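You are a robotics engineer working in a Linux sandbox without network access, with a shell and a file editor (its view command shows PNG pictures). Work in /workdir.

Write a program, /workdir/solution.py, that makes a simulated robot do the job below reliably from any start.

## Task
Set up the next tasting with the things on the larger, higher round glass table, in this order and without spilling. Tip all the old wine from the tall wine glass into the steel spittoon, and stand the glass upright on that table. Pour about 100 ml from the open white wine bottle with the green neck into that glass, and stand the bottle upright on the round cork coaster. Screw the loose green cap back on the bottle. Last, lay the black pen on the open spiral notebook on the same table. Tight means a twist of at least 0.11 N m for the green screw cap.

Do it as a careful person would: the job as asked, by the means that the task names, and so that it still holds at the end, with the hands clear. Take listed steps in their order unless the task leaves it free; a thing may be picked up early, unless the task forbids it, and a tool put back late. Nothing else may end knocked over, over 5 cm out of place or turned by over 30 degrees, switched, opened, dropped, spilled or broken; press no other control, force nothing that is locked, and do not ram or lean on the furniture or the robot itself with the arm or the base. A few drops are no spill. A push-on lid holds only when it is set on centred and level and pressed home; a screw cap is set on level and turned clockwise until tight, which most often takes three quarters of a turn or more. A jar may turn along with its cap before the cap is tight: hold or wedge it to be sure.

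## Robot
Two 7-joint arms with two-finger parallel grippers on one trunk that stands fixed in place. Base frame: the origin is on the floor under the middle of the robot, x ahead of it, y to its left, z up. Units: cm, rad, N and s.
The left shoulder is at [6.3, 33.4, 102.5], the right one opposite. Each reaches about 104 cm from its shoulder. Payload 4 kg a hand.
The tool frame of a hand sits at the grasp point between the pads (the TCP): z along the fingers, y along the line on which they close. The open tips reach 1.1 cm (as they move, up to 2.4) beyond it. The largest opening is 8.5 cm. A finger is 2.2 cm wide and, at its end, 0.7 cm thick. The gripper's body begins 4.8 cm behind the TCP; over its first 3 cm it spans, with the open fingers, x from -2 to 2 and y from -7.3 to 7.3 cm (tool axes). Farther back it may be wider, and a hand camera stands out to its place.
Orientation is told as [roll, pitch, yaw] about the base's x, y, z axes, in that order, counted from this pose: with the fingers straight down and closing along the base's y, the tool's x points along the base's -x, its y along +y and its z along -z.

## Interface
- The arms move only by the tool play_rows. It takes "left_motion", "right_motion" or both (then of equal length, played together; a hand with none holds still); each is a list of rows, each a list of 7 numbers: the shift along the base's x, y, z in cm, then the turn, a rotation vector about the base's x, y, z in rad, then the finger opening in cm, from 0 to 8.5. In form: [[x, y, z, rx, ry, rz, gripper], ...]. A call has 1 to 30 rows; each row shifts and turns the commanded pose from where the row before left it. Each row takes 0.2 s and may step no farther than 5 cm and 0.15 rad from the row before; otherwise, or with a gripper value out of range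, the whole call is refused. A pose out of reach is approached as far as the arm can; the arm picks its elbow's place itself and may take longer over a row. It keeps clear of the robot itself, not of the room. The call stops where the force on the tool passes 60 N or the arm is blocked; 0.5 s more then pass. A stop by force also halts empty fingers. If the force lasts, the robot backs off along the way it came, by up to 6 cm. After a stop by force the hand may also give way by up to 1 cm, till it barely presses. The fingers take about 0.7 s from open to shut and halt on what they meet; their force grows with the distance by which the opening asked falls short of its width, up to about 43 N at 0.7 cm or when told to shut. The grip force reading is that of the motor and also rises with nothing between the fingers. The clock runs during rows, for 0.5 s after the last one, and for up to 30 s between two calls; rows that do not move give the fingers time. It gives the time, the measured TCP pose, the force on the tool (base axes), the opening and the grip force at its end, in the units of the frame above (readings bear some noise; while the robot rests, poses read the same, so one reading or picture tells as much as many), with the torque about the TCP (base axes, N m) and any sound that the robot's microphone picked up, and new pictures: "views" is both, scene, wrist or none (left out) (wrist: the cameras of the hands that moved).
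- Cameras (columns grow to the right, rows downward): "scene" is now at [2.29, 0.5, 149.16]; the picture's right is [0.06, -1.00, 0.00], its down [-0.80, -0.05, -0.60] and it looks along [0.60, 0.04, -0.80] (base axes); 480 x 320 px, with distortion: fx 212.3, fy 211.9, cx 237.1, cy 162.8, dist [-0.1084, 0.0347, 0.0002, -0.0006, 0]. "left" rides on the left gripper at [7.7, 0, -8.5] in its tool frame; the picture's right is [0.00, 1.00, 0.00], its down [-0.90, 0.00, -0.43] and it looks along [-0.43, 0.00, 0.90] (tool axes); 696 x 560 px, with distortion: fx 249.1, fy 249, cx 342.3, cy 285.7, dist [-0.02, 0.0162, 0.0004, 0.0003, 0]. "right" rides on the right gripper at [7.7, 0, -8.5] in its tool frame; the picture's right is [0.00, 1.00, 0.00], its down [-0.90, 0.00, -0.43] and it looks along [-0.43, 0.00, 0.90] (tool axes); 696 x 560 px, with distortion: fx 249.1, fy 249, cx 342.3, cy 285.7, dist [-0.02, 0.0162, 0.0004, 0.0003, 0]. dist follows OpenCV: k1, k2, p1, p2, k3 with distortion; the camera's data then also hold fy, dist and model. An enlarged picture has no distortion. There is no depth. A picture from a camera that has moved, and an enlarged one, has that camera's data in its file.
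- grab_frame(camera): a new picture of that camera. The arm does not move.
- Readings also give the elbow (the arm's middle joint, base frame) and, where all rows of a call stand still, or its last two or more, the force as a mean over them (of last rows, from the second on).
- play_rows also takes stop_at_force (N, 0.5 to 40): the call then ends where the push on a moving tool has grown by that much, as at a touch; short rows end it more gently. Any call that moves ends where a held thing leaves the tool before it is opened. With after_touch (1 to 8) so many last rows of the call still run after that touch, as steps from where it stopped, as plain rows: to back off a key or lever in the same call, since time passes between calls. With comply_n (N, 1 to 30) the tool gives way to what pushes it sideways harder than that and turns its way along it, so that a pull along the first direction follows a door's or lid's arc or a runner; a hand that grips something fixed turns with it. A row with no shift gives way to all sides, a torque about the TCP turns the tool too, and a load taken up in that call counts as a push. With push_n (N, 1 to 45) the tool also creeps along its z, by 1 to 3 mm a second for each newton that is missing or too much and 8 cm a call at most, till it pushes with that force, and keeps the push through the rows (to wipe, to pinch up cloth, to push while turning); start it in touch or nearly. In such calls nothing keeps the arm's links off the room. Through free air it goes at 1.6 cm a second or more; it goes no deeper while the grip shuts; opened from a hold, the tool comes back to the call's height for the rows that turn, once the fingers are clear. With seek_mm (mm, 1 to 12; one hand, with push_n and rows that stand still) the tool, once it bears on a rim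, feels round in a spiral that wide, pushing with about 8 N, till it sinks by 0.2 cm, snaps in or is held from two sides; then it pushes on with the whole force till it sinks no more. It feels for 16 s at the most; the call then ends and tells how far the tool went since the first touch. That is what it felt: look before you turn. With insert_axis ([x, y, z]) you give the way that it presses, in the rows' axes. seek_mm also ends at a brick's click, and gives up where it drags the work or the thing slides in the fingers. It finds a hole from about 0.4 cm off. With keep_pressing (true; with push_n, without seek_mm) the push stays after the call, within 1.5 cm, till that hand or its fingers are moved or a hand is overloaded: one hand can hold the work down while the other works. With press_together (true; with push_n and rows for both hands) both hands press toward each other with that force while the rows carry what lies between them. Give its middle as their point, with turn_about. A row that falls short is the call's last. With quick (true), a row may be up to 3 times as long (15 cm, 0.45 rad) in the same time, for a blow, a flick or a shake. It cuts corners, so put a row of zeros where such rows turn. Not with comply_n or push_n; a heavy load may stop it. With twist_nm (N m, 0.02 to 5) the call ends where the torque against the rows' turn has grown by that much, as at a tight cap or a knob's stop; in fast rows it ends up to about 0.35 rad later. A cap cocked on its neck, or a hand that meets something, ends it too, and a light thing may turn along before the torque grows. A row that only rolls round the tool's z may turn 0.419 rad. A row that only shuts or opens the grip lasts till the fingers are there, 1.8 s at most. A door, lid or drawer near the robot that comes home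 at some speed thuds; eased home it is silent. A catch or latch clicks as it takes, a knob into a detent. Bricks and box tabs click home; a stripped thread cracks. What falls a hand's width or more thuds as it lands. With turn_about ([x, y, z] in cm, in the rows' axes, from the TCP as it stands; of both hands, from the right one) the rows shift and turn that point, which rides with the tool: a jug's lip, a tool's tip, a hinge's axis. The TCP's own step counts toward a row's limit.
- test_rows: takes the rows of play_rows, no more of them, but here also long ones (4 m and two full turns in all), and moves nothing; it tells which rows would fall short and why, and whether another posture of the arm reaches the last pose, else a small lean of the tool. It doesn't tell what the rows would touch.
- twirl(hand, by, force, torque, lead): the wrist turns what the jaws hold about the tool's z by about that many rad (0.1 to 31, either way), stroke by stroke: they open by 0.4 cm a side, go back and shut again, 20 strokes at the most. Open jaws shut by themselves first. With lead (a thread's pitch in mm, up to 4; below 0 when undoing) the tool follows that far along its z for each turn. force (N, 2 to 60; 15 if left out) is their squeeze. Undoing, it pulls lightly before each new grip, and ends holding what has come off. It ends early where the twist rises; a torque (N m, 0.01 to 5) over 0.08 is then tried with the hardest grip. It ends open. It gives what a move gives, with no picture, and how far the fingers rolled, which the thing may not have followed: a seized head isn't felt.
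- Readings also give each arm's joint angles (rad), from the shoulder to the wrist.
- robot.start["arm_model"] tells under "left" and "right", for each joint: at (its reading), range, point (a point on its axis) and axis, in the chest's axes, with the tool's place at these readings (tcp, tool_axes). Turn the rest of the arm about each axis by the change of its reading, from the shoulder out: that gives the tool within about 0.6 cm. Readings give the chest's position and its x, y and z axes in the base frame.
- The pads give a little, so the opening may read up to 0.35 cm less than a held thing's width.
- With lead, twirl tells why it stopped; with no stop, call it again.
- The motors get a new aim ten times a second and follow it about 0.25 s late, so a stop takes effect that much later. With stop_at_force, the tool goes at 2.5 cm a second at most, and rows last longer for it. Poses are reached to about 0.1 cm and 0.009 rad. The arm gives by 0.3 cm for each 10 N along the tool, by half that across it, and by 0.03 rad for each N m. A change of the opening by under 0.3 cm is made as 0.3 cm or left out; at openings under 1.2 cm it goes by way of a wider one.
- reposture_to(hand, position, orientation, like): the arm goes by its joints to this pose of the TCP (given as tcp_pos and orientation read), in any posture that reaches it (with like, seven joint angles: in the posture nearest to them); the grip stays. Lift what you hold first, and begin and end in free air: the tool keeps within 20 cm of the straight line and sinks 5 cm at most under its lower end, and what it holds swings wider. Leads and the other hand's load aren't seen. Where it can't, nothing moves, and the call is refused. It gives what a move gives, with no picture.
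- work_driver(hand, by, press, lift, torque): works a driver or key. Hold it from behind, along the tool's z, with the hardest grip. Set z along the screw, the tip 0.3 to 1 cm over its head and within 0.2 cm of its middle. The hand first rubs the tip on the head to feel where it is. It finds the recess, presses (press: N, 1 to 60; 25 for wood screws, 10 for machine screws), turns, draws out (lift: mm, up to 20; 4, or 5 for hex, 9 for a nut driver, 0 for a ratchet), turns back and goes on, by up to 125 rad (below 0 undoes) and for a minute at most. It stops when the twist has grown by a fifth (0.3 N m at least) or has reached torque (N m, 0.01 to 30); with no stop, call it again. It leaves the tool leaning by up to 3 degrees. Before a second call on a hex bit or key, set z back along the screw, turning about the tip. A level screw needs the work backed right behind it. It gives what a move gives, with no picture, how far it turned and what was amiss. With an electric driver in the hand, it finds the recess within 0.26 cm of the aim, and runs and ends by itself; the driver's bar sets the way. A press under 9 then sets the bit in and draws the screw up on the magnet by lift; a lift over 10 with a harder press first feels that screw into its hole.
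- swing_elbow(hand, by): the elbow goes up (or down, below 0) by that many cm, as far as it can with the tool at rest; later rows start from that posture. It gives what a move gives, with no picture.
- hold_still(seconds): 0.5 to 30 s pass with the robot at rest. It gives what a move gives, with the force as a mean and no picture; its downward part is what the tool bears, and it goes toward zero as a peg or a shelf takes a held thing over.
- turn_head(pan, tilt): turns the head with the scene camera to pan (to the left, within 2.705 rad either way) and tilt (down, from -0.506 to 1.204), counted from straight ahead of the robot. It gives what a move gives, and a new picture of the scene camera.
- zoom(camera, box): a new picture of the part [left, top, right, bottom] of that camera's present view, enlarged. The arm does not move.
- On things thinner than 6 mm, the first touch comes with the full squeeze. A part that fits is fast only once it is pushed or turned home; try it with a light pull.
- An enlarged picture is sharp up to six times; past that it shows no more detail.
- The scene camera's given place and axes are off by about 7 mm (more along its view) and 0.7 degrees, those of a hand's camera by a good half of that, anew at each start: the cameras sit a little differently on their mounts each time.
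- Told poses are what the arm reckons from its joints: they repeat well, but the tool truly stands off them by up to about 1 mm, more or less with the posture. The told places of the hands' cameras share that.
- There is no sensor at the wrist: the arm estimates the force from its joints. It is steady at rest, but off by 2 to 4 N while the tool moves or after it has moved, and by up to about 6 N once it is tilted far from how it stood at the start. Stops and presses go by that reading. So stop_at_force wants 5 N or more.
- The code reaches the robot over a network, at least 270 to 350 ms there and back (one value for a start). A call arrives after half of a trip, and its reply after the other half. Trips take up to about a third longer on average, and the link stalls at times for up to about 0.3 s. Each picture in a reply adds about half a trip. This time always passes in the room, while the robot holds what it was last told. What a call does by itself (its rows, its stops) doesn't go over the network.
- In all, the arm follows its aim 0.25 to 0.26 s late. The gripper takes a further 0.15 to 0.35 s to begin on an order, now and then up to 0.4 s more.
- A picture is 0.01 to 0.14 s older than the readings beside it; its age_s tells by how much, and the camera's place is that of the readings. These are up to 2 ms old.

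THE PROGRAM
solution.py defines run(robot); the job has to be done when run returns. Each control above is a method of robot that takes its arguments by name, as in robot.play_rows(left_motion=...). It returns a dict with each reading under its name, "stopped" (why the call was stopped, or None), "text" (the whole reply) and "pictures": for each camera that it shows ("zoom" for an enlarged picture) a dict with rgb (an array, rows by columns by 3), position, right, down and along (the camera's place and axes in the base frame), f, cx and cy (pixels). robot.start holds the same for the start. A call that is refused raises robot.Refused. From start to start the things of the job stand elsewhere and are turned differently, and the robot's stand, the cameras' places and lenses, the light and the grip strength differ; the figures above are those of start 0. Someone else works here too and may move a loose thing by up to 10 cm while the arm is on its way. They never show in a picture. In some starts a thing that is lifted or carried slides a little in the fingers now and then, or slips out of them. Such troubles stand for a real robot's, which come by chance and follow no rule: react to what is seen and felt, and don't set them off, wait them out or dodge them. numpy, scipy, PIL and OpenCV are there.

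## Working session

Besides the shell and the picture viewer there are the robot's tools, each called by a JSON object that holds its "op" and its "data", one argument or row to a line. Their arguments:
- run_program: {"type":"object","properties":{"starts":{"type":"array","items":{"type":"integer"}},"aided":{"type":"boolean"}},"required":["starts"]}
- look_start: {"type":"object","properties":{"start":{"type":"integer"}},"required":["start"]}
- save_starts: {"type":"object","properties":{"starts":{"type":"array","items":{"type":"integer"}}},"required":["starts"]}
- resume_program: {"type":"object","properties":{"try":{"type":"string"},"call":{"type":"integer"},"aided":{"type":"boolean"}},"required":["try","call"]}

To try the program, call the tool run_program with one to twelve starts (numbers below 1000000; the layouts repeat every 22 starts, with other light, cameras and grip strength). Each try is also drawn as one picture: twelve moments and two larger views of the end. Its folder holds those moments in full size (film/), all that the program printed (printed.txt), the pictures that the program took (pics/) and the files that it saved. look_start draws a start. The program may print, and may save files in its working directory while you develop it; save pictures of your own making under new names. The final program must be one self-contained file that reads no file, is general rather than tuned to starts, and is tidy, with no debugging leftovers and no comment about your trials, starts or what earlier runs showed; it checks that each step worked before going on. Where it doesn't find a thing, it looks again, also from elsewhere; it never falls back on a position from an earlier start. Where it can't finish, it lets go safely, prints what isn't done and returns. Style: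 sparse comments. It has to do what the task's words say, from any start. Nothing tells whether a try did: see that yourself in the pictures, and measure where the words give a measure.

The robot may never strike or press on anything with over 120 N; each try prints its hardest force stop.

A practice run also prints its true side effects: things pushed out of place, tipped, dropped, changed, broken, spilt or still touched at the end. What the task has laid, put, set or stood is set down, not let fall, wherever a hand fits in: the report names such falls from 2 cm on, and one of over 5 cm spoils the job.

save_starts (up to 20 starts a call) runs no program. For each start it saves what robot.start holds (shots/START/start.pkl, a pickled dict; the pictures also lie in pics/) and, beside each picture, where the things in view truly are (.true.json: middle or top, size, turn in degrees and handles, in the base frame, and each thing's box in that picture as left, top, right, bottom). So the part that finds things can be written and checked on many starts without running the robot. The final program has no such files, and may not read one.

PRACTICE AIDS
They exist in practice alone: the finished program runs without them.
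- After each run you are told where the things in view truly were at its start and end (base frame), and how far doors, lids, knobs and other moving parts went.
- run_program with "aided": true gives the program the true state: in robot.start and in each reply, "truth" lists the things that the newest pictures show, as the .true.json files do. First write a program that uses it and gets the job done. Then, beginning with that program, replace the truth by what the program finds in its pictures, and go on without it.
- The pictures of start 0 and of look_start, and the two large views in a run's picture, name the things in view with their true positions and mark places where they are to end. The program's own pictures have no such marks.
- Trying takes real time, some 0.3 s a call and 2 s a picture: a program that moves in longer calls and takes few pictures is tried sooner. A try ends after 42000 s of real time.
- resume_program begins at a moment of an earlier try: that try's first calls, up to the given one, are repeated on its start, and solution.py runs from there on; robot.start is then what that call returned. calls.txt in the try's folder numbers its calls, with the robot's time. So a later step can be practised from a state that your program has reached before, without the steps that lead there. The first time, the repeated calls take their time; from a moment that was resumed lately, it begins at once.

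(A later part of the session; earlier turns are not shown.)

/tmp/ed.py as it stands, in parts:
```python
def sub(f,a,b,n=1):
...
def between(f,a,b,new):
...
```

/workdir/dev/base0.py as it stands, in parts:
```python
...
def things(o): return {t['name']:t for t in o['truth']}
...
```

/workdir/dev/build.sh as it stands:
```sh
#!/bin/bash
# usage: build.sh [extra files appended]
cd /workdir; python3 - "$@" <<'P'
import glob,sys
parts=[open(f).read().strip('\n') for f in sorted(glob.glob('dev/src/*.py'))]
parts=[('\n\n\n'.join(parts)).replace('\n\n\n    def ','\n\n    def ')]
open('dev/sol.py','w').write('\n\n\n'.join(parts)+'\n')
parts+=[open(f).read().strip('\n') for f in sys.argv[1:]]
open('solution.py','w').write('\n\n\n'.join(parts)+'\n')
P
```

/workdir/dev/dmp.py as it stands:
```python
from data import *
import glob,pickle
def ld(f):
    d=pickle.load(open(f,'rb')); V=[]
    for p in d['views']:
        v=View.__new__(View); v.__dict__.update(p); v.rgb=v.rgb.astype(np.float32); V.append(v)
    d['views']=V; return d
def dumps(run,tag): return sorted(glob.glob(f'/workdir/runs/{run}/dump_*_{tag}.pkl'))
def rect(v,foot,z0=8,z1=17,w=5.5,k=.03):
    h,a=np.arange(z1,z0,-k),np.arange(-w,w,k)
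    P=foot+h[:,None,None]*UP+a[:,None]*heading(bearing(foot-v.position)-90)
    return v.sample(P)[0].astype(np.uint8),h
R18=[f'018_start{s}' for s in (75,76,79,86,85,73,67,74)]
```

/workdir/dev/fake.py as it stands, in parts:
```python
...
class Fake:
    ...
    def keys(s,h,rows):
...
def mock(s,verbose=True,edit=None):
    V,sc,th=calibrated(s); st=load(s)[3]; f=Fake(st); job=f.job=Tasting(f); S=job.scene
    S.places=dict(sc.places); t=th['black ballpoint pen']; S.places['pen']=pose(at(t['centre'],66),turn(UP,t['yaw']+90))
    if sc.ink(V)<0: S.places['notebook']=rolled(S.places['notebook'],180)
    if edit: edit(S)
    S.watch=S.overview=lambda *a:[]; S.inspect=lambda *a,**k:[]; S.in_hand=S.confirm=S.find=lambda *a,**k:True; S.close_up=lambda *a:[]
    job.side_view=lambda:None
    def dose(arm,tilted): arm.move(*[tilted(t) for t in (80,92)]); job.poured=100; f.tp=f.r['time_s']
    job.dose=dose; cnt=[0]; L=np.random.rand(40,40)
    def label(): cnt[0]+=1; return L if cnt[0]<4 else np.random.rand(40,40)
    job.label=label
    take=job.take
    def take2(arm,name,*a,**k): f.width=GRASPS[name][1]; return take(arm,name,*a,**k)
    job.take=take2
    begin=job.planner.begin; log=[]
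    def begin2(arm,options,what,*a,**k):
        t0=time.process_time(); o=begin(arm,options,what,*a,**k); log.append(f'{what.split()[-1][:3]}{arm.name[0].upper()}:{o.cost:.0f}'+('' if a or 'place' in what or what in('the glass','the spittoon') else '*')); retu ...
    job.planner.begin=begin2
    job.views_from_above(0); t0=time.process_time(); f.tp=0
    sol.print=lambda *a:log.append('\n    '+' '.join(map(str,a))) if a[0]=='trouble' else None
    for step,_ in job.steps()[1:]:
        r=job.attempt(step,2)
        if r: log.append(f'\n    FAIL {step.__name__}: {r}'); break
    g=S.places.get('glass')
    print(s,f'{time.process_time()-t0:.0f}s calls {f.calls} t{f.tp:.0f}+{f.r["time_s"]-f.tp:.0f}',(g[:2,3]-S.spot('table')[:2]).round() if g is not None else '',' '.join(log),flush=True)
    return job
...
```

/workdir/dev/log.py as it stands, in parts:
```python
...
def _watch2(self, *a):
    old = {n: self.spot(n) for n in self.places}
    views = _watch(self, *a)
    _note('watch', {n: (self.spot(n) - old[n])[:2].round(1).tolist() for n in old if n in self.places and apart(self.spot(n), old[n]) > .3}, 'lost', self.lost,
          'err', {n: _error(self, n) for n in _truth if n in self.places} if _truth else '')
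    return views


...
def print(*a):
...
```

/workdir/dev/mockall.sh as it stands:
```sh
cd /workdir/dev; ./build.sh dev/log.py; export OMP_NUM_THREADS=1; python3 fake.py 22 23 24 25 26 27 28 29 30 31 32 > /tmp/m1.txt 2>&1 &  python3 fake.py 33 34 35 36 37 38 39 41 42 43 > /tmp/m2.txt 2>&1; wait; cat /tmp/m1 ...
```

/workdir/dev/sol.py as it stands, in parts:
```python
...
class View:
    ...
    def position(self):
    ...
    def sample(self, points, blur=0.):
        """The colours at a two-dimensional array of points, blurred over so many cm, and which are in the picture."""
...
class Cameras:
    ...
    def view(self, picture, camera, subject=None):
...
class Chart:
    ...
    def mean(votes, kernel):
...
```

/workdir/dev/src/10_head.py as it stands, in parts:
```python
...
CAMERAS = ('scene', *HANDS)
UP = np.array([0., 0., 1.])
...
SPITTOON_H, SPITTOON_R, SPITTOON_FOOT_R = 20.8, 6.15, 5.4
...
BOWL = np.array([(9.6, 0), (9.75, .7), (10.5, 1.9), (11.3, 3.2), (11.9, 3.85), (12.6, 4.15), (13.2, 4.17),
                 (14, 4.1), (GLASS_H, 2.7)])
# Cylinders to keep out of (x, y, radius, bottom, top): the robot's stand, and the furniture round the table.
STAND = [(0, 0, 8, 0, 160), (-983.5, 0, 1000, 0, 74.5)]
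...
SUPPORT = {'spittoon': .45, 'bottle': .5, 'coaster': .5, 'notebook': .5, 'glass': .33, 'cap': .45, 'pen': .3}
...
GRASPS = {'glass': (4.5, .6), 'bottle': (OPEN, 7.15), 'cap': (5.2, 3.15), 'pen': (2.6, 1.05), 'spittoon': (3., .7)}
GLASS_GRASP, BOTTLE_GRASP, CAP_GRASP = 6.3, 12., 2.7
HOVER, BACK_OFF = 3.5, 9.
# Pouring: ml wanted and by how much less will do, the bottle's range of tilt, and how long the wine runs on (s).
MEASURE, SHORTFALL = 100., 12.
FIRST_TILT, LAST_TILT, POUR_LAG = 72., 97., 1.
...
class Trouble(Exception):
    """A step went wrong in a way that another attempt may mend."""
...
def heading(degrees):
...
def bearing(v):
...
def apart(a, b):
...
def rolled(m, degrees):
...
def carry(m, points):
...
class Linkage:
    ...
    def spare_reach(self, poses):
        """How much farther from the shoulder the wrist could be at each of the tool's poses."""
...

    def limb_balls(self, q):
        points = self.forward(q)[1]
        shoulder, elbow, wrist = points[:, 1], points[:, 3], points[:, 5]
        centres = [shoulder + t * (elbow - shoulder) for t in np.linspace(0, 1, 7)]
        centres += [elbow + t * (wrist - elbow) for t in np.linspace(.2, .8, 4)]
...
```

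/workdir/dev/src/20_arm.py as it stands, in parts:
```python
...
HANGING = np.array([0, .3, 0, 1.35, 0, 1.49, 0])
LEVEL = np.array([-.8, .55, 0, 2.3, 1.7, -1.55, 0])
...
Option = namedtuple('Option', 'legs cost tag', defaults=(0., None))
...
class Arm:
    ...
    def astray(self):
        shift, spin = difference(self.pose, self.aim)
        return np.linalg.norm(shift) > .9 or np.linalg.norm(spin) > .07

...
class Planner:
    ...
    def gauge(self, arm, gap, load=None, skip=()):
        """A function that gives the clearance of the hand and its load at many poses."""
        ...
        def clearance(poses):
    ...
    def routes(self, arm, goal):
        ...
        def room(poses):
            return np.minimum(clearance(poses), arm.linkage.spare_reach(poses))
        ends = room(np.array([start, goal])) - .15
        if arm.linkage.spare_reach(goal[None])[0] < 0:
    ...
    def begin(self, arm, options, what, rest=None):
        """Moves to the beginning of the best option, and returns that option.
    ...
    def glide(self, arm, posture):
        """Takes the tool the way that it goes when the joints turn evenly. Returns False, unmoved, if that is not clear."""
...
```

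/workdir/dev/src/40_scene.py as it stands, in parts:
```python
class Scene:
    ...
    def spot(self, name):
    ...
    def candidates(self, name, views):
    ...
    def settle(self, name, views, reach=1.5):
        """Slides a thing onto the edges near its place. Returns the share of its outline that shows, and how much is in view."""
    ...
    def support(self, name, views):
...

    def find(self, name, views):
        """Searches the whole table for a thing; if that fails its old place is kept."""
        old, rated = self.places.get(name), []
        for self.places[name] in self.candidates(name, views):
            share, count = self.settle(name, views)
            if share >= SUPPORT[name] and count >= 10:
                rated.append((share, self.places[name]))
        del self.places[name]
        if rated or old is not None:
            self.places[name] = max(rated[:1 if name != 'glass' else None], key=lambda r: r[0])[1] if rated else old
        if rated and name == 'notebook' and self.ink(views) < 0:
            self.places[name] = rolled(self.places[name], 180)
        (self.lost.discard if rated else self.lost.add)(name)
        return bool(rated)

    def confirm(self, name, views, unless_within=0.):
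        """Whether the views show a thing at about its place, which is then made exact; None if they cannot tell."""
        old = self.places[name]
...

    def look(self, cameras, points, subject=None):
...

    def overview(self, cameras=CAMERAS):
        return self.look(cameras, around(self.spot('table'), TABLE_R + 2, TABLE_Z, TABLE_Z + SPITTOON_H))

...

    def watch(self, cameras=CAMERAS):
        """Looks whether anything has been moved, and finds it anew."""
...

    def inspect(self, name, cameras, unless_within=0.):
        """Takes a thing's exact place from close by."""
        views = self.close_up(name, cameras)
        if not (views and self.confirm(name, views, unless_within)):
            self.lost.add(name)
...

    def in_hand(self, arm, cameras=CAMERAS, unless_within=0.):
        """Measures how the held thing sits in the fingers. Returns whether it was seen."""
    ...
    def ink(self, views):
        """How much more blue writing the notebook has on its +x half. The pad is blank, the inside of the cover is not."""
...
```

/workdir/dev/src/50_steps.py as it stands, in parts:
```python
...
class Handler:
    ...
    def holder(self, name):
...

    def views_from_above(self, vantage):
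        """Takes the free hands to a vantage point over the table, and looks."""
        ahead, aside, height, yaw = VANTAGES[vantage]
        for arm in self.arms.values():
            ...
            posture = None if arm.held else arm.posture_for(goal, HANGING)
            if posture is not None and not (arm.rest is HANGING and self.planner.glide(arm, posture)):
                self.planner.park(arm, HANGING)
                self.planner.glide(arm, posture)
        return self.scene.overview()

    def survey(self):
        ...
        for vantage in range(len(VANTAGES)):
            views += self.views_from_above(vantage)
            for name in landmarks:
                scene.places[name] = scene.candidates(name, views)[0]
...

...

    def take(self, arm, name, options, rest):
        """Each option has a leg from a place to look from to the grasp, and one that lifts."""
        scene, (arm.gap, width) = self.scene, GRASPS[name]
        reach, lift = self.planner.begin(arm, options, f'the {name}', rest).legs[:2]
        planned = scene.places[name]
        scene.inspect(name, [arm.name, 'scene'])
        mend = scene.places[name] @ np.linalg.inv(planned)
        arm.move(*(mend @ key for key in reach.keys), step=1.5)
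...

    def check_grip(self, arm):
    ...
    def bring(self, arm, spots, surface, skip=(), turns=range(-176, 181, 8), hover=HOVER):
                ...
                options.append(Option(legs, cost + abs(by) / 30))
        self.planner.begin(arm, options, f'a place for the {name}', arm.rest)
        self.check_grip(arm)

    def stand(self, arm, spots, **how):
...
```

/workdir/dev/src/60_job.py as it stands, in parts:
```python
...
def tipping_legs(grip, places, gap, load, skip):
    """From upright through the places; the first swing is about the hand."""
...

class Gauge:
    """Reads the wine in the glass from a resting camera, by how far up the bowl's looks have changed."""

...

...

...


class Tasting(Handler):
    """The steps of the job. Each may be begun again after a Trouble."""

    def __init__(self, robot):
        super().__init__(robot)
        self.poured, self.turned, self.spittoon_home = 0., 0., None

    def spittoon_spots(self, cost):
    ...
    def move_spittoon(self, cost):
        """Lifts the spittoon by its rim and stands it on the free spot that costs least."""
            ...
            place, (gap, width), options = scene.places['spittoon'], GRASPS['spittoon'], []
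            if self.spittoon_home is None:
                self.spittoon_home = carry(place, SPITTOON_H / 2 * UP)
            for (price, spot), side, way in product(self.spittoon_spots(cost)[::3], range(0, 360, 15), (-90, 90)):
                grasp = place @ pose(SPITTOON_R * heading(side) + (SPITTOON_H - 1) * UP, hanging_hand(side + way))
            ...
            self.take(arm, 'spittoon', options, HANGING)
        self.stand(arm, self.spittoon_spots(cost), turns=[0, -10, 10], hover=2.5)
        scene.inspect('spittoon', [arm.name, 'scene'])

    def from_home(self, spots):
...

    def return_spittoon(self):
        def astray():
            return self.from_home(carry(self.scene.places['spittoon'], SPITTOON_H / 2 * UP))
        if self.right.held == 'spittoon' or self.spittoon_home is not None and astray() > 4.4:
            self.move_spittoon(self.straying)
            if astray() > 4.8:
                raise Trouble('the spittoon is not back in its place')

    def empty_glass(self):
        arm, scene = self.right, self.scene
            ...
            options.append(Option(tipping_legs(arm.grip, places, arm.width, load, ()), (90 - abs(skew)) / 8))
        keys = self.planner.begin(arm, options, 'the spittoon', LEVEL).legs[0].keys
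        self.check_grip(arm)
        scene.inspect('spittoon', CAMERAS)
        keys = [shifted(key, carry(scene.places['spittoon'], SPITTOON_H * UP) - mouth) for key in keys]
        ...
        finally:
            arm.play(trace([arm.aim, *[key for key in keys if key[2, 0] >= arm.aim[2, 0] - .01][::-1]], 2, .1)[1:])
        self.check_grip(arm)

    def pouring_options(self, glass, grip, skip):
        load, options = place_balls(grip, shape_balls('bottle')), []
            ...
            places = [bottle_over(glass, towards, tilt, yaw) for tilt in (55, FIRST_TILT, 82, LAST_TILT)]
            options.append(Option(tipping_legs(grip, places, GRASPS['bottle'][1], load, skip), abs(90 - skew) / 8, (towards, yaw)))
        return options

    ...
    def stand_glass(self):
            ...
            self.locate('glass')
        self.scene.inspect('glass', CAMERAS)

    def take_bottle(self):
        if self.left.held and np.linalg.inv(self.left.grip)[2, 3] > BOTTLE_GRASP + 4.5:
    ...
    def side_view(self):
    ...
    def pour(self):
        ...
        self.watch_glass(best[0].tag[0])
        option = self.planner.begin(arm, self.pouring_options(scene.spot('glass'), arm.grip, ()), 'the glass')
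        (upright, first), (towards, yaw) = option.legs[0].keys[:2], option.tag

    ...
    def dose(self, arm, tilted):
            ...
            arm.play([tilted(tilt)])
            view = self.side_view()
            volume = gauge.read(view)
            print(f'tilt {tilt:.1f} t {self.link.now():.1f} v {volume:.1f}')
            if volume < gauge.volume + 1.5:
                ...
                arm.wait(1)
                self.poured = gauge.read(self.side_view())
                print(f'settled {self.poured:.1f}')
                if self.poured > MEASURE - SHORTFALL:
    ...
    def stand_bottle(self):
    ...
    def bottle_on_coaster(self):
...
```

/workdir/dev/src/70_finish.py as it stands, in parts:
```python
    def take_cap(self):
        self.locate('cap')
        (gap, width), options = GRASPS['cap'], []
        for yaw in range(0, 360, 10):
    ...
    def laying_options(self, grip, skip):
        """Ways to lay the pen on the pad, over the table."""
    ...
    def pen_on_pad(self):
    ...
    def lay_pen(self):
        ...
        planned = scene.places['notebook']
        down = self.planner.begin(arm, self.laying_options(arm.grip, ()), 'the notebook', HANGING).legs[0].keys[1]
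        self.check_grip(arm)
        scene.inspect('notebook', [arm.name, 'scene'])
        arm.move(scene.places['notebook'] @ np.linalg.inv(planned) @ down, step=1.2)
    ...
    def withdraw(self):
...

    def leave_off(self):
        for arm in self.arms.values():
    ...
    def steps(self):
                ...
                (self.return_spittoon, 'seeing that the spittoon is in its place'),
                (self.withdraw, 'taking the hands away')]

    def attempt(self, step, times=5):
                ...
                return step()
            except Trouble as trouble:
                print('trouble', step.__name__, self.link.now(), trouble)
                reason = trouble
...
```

```bash
cd /workdir/dev; cp -r src src_bak_018
python3 - <<'E'
from ed import *
sub('10_head.py',"""# Cylinders to keep out of""","""LEVELS = np.arange(BOWL[0, 0], 15, .02)
RADII = np.interp(LEVELS, *BOWL.T)
VOLUMES = np.cumsum(np.pi * RADII ** 2 * .02)
# Cylinders to keep out of""")
sub('10_head.py',"HOVER, BACK_OFF = 3.5, 9.","HOVER, BACK_OFF = 3.5, 9.\n# How far out from the shoulder an arm holds the bottle without sagging.\nBOTTLE_REACH = 76.")
sub('10_head.py',"MEASURE, SHORTFALL = 100., 12.","MEASURE, SHORTFALL = 100., 11.")
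sub('10_head.py','''    def limb_balls(self, q):''','''    def lever(self, poses):
        return np.linalg.norm(poses[..., :2, 3] - self.points[1, :2], axis=-1)

    def limb_balls(self, q):''')
sub('20_arm.py',"np.linalg.norm(shift) > .9 or","np.linalg.norm(shift) > (1.6 if self.held == 'bottle' else .9) or")
sub('20_arm.py',"""            return np.minimum(clearance(poses), arm.linkage.spare_reach(poses))
""","""            strength = BOTTLE_REACH + 3 - arm.linkage.lever(poses) if arm.held == 'bottle' else np.inf
            return np.minimum(np.minimum(clearance(poses), arm.linkage.spare_reach(poses)), strength)
""")
between('60_job.py',"class Gauge:","class Tasting(",'''def still_wine(view, foot):
    """How much wine is at rest in the glass, by the bright line where it meets the near wall; 0 if there is none."""
    facing = heading(bearing(view.position - foot) + np.arange(-58, 59, 2))
    colours, _ = view.sample(foot + LEVELS[:, None, None] * UP + RADII[:, None, None] * facing)
    light = np.log(colours[..., :2] + 25).mean(-1)
    line = np.minimum(light[5:-5] - light[:-10], light[5:-5] - light[10:]).clip(-.1, .1).mean(1) * (LEVELS[5:-5] > 10.5)
    return float(VOLUMES[5 + line.argmax()]) if line.max() > .02 else 0.


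class Gauge:
    """Reads the wine in the glass while it runs, from a resting camera, by how far up the bowl's looks have changed."""

    def __init__(self, view, foot, volume):
        across = np.arange(-5, 5, .08)
        self.distance, self.eye = apart(view.position, foot), view.position[2] - foot[2]
        self.points = foot + LEVELS[:, None, None] * UP + across[:, None] * heading(bearing(foot - view.position) + 90)
        self.bowl = (abs(across) < .85 * RADII[:, None]) & (VOLUMES >= volume)[:, None]
        self.beside = abs(across) > RADII[:, None] + .4
        self.volume, self.before = volume, self.patch(view)

    def patch(self, view):
        return np.log(view.sample(self.points, .05)[0] + 25)

    def read(self, view):
        change = self.patch(view) - self.before
        change = np.linalg.norm(change - np.median(change[self.beside], 0), axis=-1)
        top = np.cumsum((np.clip(change / .08 - 1.2, -1, 1) * self.bowl).sum(1)).argmax()
        far_edge = self.eye - (self.eye - LEVELS[top] + .04) * (1 + RADII[top] / self.distance)
        return max(self.volume, float(np.interp(far_edge, LEVELS, VOLUMES)))


''')
sub('60_job.py',"""        self.poured, self.turned, self.spittoon_home = 0., 0., None
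""","""        self.tippings, self.poured, self.turned = 0, 0., 0.
        # The spittoon's home goes along with it when somebody else moves it from where it was left.
        self.spittoon_home, self.spittoon_left = np.zeros((2, 3))

    def spittoon_middle(self):
        return carry(self.scene.places['spittoon'], SPITTOON_H / 2 * UP)
""")
sub('60_job.py',"""            if self.spittoon_home is None:
                self.spittoon_home = carry(place, SPITTOON_H / 2 * UP)
""","""            if self.spittoon_left is not None:
                self.spittoon_home = self.spittoon_home + self.spittoon_middle() - self.spittoon_left
                self.spittoon_left = self.spittoon_middle()
""")
sub('60_job.py',"""        self.stand(arm, self.spittoon_spots(cost), turns=[0, -10, 10], hover=2.5)
        scene.inspect('spittoon', [arm.name, 'scene'])
""","""        self.spittoon_left = None
        self.stand(arm, self.spittoon_spots(cost), turns=[0, -10, 10], hover=2.5)
        scene.inspect('spittoon', [arm.name, 'scene'])
        self.spittoon_left = self.spittoon_middle()
""")
between('60_job.py',"    def return_spittoon(","    def empty_glass(",'''    def return_spittoon(self):
        if self.spittoon_left is None or self.from_home(self.spittoon_left) > 4.4:
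            self.move_spittoon(self.straying)
            if self.from_home(self.spittoon_left) > 4.8:
                raise Trouble('the spittoon is not back in its place')

''')
sub('60_job.py',"""        keys = self.planner.begin(arm, options, 'the spittoon', LEVEL).legs[0].keys
        self.check_grip(arm)
""","""        keys, grip = self.arrive(arm, options, 'the spittoon', LEVEL).legs[0].keys, arm.grip
        scene.in_hand(arm, [arm.name, 'scene'], 1)
        if arm.grip is not grip:
            raise Trouble('the glass has slid in the fingers')
""")
sub('60_job.py',"""[::-1]], 2, .1)[1:])
        self.check_grip(arm)
""","""[::-1]], 2, .1)[1:])
        self.check_grip(arm)
        self.tippings += 1
""")
sub('60_job.py',"""            options.append(Option(tipping_legs(grip, places, GRASPS['bottle'][1], load, skip), abs(90 - skew) / 8, (towards, yaw)))
""","""            legs = tipping_legs(grip, places, GRASPS['bottle'][1], load, skip)
            spare = BOTTLE_REACH - self.left.linkage.lever(legs[0].keys[-1])
            if spare > 0:
                options.append(Option(legs, abs(90 - skew) / 8 + 2 * max(0, 10 - spare), (towards, yaw)))
""")
sub('60_job.py',"""        self.scene.inspect('glass', CAMERAS)

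""","""        views = self.scene.inspect('glass', CAMERAS)
        if any(still_wine(view, self.scene.spot('glass')) for view in views if view.camera == 'right') and self.tippings < 2:
            self.empty_glass()
            self.stand_glass()

""")
sub('60_job.py',"option = self.planner.begin(arm, self.pouring_options(scene.spot('glass'), arm.grip, ()), 'the glass')","option = self.arrive(arm, self.pouring_options(scene.spot('glass'), arm.grip, ()), 'the glass')")
sub('60_job.py',"""                self.poured = gauge.read(self.side_view())
""","""                view = self.side_view()
                self.poured = still_wine(view, glass) or gauge.read(view)
""")
# watch / find
between('40_scene.py',"    def find(self","    def confirm(",'''    def find(self, name, views):
        """Searches the whole table for a thing; if that fails its old place is kept."""
        old, rated = self.places.get(name), []
        rival = 0 if old is None else self.support(name, views)[0] + .08
        for self.places[name] in self.candidates(name, views):
            share, count = self.settle(name, views)
            if share >= SUPPORT[name] and count >= 10 and (share > rival or apart(self.spot(name), old[:2, 3]) < 2):
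                rated.append((share, self.places[name]))
        del self.places[name]
        if rated or old is not None:
            self.places[name] = max(rated[:1 if name != 'glass' else None], key=lambda r: r[0])[1] if rated else old
        if rated and name == 'notebook' and self.ink(views) < 0:
            self.places[name] = rolled(self.places[name], 180)
        (self.lost.discard if rated else self.lost.add)(name)
        return bool(rated)

''')
between('40_scene.py',"    def watch(self","    def inspect(",'''    def watch(self):
        """Looks whether anything has been moved, finds it anew, and returns the names of such things."""
        views, before = self.overview(), {name: self.spot(name) for name in SUPPORT if name in self.places}
        for name in before:
            seen = self.confirm(name, views, .6)
            if seen:
                self.lost.discard(name)
            elif seen is False or name in self.lost:
                self.find(name, views)
        return [name for name, spot in before.items() if apart(spot, self.spot(name)) > 2]

''')
sub('40_scene.py',"""    def overview(self, cameras=CAMERAS):
        return self.look(cameras,""","""    def overview(self):
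        return self.look(CAMERAS,""")
sub('40_scene.py',"""    def inspect(self, name, cameras, unless_within=0.):""","""    def inspect(self, name, cameras):""")
sub('40_scene.py',"self.confirm(name, views, unless_within)):","self.confirm(name, views)):")
sub('50_steps.py','''    def take(self''','''    def arrive(self, arm, options, what, rest=None):
        """Moves to the beginning of the best option, and makes sure that nothing has changed on the way."""
        option = self.planner.begin(arm, options, what, rest)
        self.check_grip(arm)
        moved = self.scene.watch()
        if moved:
            raise Trouble(f'the {moved[0]} has been moved')
        return option

    def take(self''')
sub('50_steps.py',"""        reach, lift = self.planner.begin(arm, options, f'the {name}', rest).legs[:2]
        planned = scene.places[name]
""","""        planned = scene.places[name]
        reach, lift = self.arrive(arm, options, f'the {name}', rest).legs[:2]
""")
sub('50_steps.py',"""        self.planner.begin(arm, options, f'a place for the {name}', arm.rest)
        self.check_grip(arm)
""","""        self.arrive(arm, options, f'a place for the {name}', arm.rest)
""")
sub('70_finish.py',"""        down = self.planner.begin(arm, self.laying_options(arm.grip, ()), 'the notebook', HANGING).legs[0].keys[1]
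        self.check_grip(arm)
""","""        down = self.arrive(arm, self.laying_options(arm.grip, ()), 'the notebook', HANGING).legs[0].keys[1]
""")
sub('70_finish.py',"""    def take_cap(self):
""","""    def take_cap(self):
        self.go_above(0)
""")
sub('50_steps.py',"""    def views_from_above(self, vantage):
        \"\"\"Takes the free hands to a vantage point over the table, and looks.\"\"\"
""","""    def go_above(self, vantage):
        \"\"\"Takes the free hands to a vantage point over the table.\"\"\"
""")
sub('50_steps.py',"""                self.planner.glide(arm, posture)
        return self.scene.overview()
""","""                self.planner.glide(arm, posture)
""")
sub('50_steps.py',"""            views += self.views_from_above(vantage)
            for name in landmarks""","""            self.go_above(vantage)
            views += scene.overview()
            for name in landmarks""")
sub('50_steps.py',"""                views += self.views_from_above(vantage)
""","""                self.go_above(vantage)
                views += self.scene.overview()
""")
sub('70_finish.py','''    def leave_off(self):''','''    def look_over(self):
        """With the hands away, makes sure that what was put in place is still there."""
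        self.withdraw()
        self.scene.watch()
        if self.left.held == 'bottle' or not self.bottle_on_coaster():
            self.stand_bottle()
        if self.holder('pen') or not self.pen_on_pad():
            self.lay_pen()
        self.withdraw()

    def leave_off(self):''')
sub('70_finish.py',"(self.withdraw, 'taking the hands away')","(self.look_over, 'looking it all over with the hands away')")
sub('70_finish.py',"""            except Trouble as trouble:
                print""","""            except (Trouble, LookupError, ValueError) as trouble:
                print""")
E
sed -i 's/job.views_from_above(0)/job.go_above(0)/' fake.py; sed -i 's/    views = _watch(self, \*a)/    views = _watch(self)/' log.py
./build.sh; python3 - <<'E'
from dmp import *
for r in R18:
    out=[];g=None
    for f in dumps(r,'side'):
        d=ld(f); v=d['views'][0]; foot=d['places']['glass'][:3,3]
        if g is None: g=Gauge(v,foot,0.)
        vol=g.read(v)
        if vol<1.5: g=Gauge(v,foot,0.)
        s=still_wine(v,foot)
        if vol>=1.5 or s: out.append(f'{vol:.0f}'+(f'/{s:.0f}' if s else ''))
    old=[still_wine(v,d['places']['glass'][:3,3]) for d in map(ld,dumps(r,'glass')[:3]) for v in d['views'] if v.camera=='right']
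    print(r[-2:],' '.join(out),np.round(old))
E
```

```text
75 10 29 30 36 19 37 51 63 73 81 97 104/101 206/101 [67.  0.  0.]
76 33 32 54 70 89/91 90/91 [71.  0.  0.]
79 11 14 17 40 57 62 87 85/82 205/82 [68.  0.  0.]
86 32 31/31 43 57 62 67/69 77 101/103 90/98 [73.  0.  0.]
85 2 7 25 23 28 38 74/55 82/82 100/98 105/104 204/103 [65.  0.  0.]
73 12 22 40 46 47 61 86 87/89 86/89 [67.  0.  0.]
67 9 11 21 40 43 68 73/75 89 94/98 90/93 [0. 0. 0.]
74 7 17 30 55 42 58 73 74/80 87 97/98 87/93 [69.  0.  0.]
```

```bash
cd /workdir/dev; ./mockall.sh
```

```text
22 7s calls 74 t123+139 [-15. -15.] glaR:0 spiR:33 glaR:8 botL:0 glaR:21 glaL:61 botL:0 capL:21 botL:174 penR:95 notR:39
23 7s calls 88 t117+168 [-21.  -6.] glaR:0 spiR:40 glaR:3 botL:0 glaR:11 glaL:58 botL:23 capL:23 botL:174 spiR:9 spiR:10 penR:81 notR:14 spiR:2 spiR:4
24 8s calls 82 t121+151 [-16. -14.] glaR:0 spiR:33 glaR:24 botL:0 glaR:20 glaL:63 botL:0 capL:21 botL:174 spiR:5 spiR:5 penL:102 notL:10
25 8s calls 88 t117+171 [-15. -15.] glaR:0 spiR:44 glaR:10 botL:0 glaR:20 glaL:61 botL:1 capL:21 botL:174 spiR:7 spiR:8 penR:96 notR:14 spiR:0 spiR:0
26 8s calls 76 t122+146 [-18. -12.] glaR:0 spiR:33 glaR:18 botL:0 glaR:11 glaL:64 botL:0 capL:21 botL:174 penL:73 notL:6
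27 6s calls 73 t121+133 [-18. -12.] glaR:0 spiR:33 glaR:24 botL:0 glaR:11 glaL:66 botL:0 capL:21 botL:174 penR:67 notR:10
28 6s calls 74 t121+137 [-15. -15.] glaR:0 spiR:33 glaR:8 botL:0 glaR:22 glaL:61 botL:1 capL:21 botL:174 penR:88 notR:10
29 9s calls 91 t114+181 [-16. -14.] glaR:0 spiR:53 glaR:29 botL:0 glaR:14 glaL:69 botL:0 capL:21 botL:174 spiR:5 spiR:5 penL:95 notL:11 spiR:0 spiR:0
30 6s calls 75 t121+138 [-19. -10.] glaR:0 spiR:33 glaR:14 botL:18 glaR:11 glaL:65 botL:1 capL:21 botL:174 penR:65 notR:5
31 7s calls 74 t125+141 [-12.  -8.] glaR:0 spiR:33 glaR:73 botL:0 glaR:11 glaL:69 botL:1 capL:21 botL:174 penR:67 notR:7
32 7s calls 74 t122+140 [-15. -12.] glaR:5 spiR:33 glaR:88 botL:19 glaR:11 glaL:77 botL:3 capL:21 botL:174 penR:68 notR:6
   !! lag 0.018
33 11s calls 75 t124+145 [-20.  -8.] glaR:0 spiR:33 glaR:29 botL:15 glaR:11 glaL:60 botL:4 capL:21 botL:174 penR:65 notR:8
34 7s calls 83 t117+161 [-18. -12.] glaR:0 spiR:33 glaR:5 botL:0 glaR:13 glaL:60 botL:1 capL:21 botL:174 spiR:3 spiR:3 penR:90 notR:10
35 9s calls 76 t134+138 [-18. -12.] glaR:7 spiR:33 glaR:42 botL:2 glaR:11 glaL:72 botL:1 capL:21 botL:174 penL:74 notL:7
36 7s calls 74 t121+142 [-15. -15.] glaR:0 spiR:33 glaR:31 botL:0 glaR:24 glaL:61 botL:1 capL:21 botL:174 penR:116 notR:10
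37 7s calls 74 t124+134 [-19. -10.] glaR:0 spiR:34 glaR:10 botL:0 glaR:11 glaL:59 botL:0 capL:21 botL:174 penR:71 notR:8
38 6s calls 73 t122+133 [-19. -10.] glaR:0 spiR:33 glaR:19 botL:0 glaR:11 glaL:63 botL:0 capL:21 botL:174 penR:72 notR:11
39 6s calls 73 t124+133 [-19. -10.] glaR:2 spiR:33 glaR:8 botL:0 glaR:11 glaL:59 botL:1 capL:21 botL:174 penR:66 notR:15
41 7s calls 82 t135+143 [-21.  -4.] spiR:13 spiR:20 glaR:0 spiR:34 glaR:0 botL:2 glaR:11 glaL:58 botL:29 capL:21 botL:174 penR:74 notR:14
42 6s calls 76 t120+141 [-16. -14.] glaR:0 spiR:34 glaR:48 botL:0 glaR:11 glaL:70 botL:1 capL:21 botL:174 penL:66 notL:5
43 8s calls 79 t120+160 [-15. -15.] glaR:0 spiR:33 glaR:16 botL:0 glaR:14 glaL:64 botL:0 capL:21 botL:174 penR:132 notR:37
```

```bash
cd /workdir && ls && wc -l dev/src/*.py && cat dev/build.sh && ls runs | tail -5
```

```text
dev
pics
runs
shots
solution.py
start0
  305 dev/src/10_head.py
  361 dev/src/20_arm.py
  120 dev/src/30_view.py
  215 dev/src/35_fit.py
  198 dev/src/40_scene.py
  165 dev/src/50_steps.py
  279 dev/src/60_job.py
  260 dev/src/70_finish.py
 1903 total
#!/bin/bash
# usage: build.sh [extra files appended]
cd /workdir; python3 - "$@" <<'P'
import glob,sys
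parts=[open(f).read().strip('\n') for f in sorted(glob.glob('dev/src/*.py'))]
parts=[('\n\n\n'.join(parts)).replace('\n\n\n    def ','\n\n    def ')]
open('dev/sol.py','w').write('\n\n\n'.join(parts)+'\n')
parts+=[open(f).read().strip('\n') for f in sys.argv[1:]]
open('solution.py','w').write('\n\n\n'.join(parts)+'\n')
P
018_start75
018_start76
018_start79
018_start85
018_start86
```

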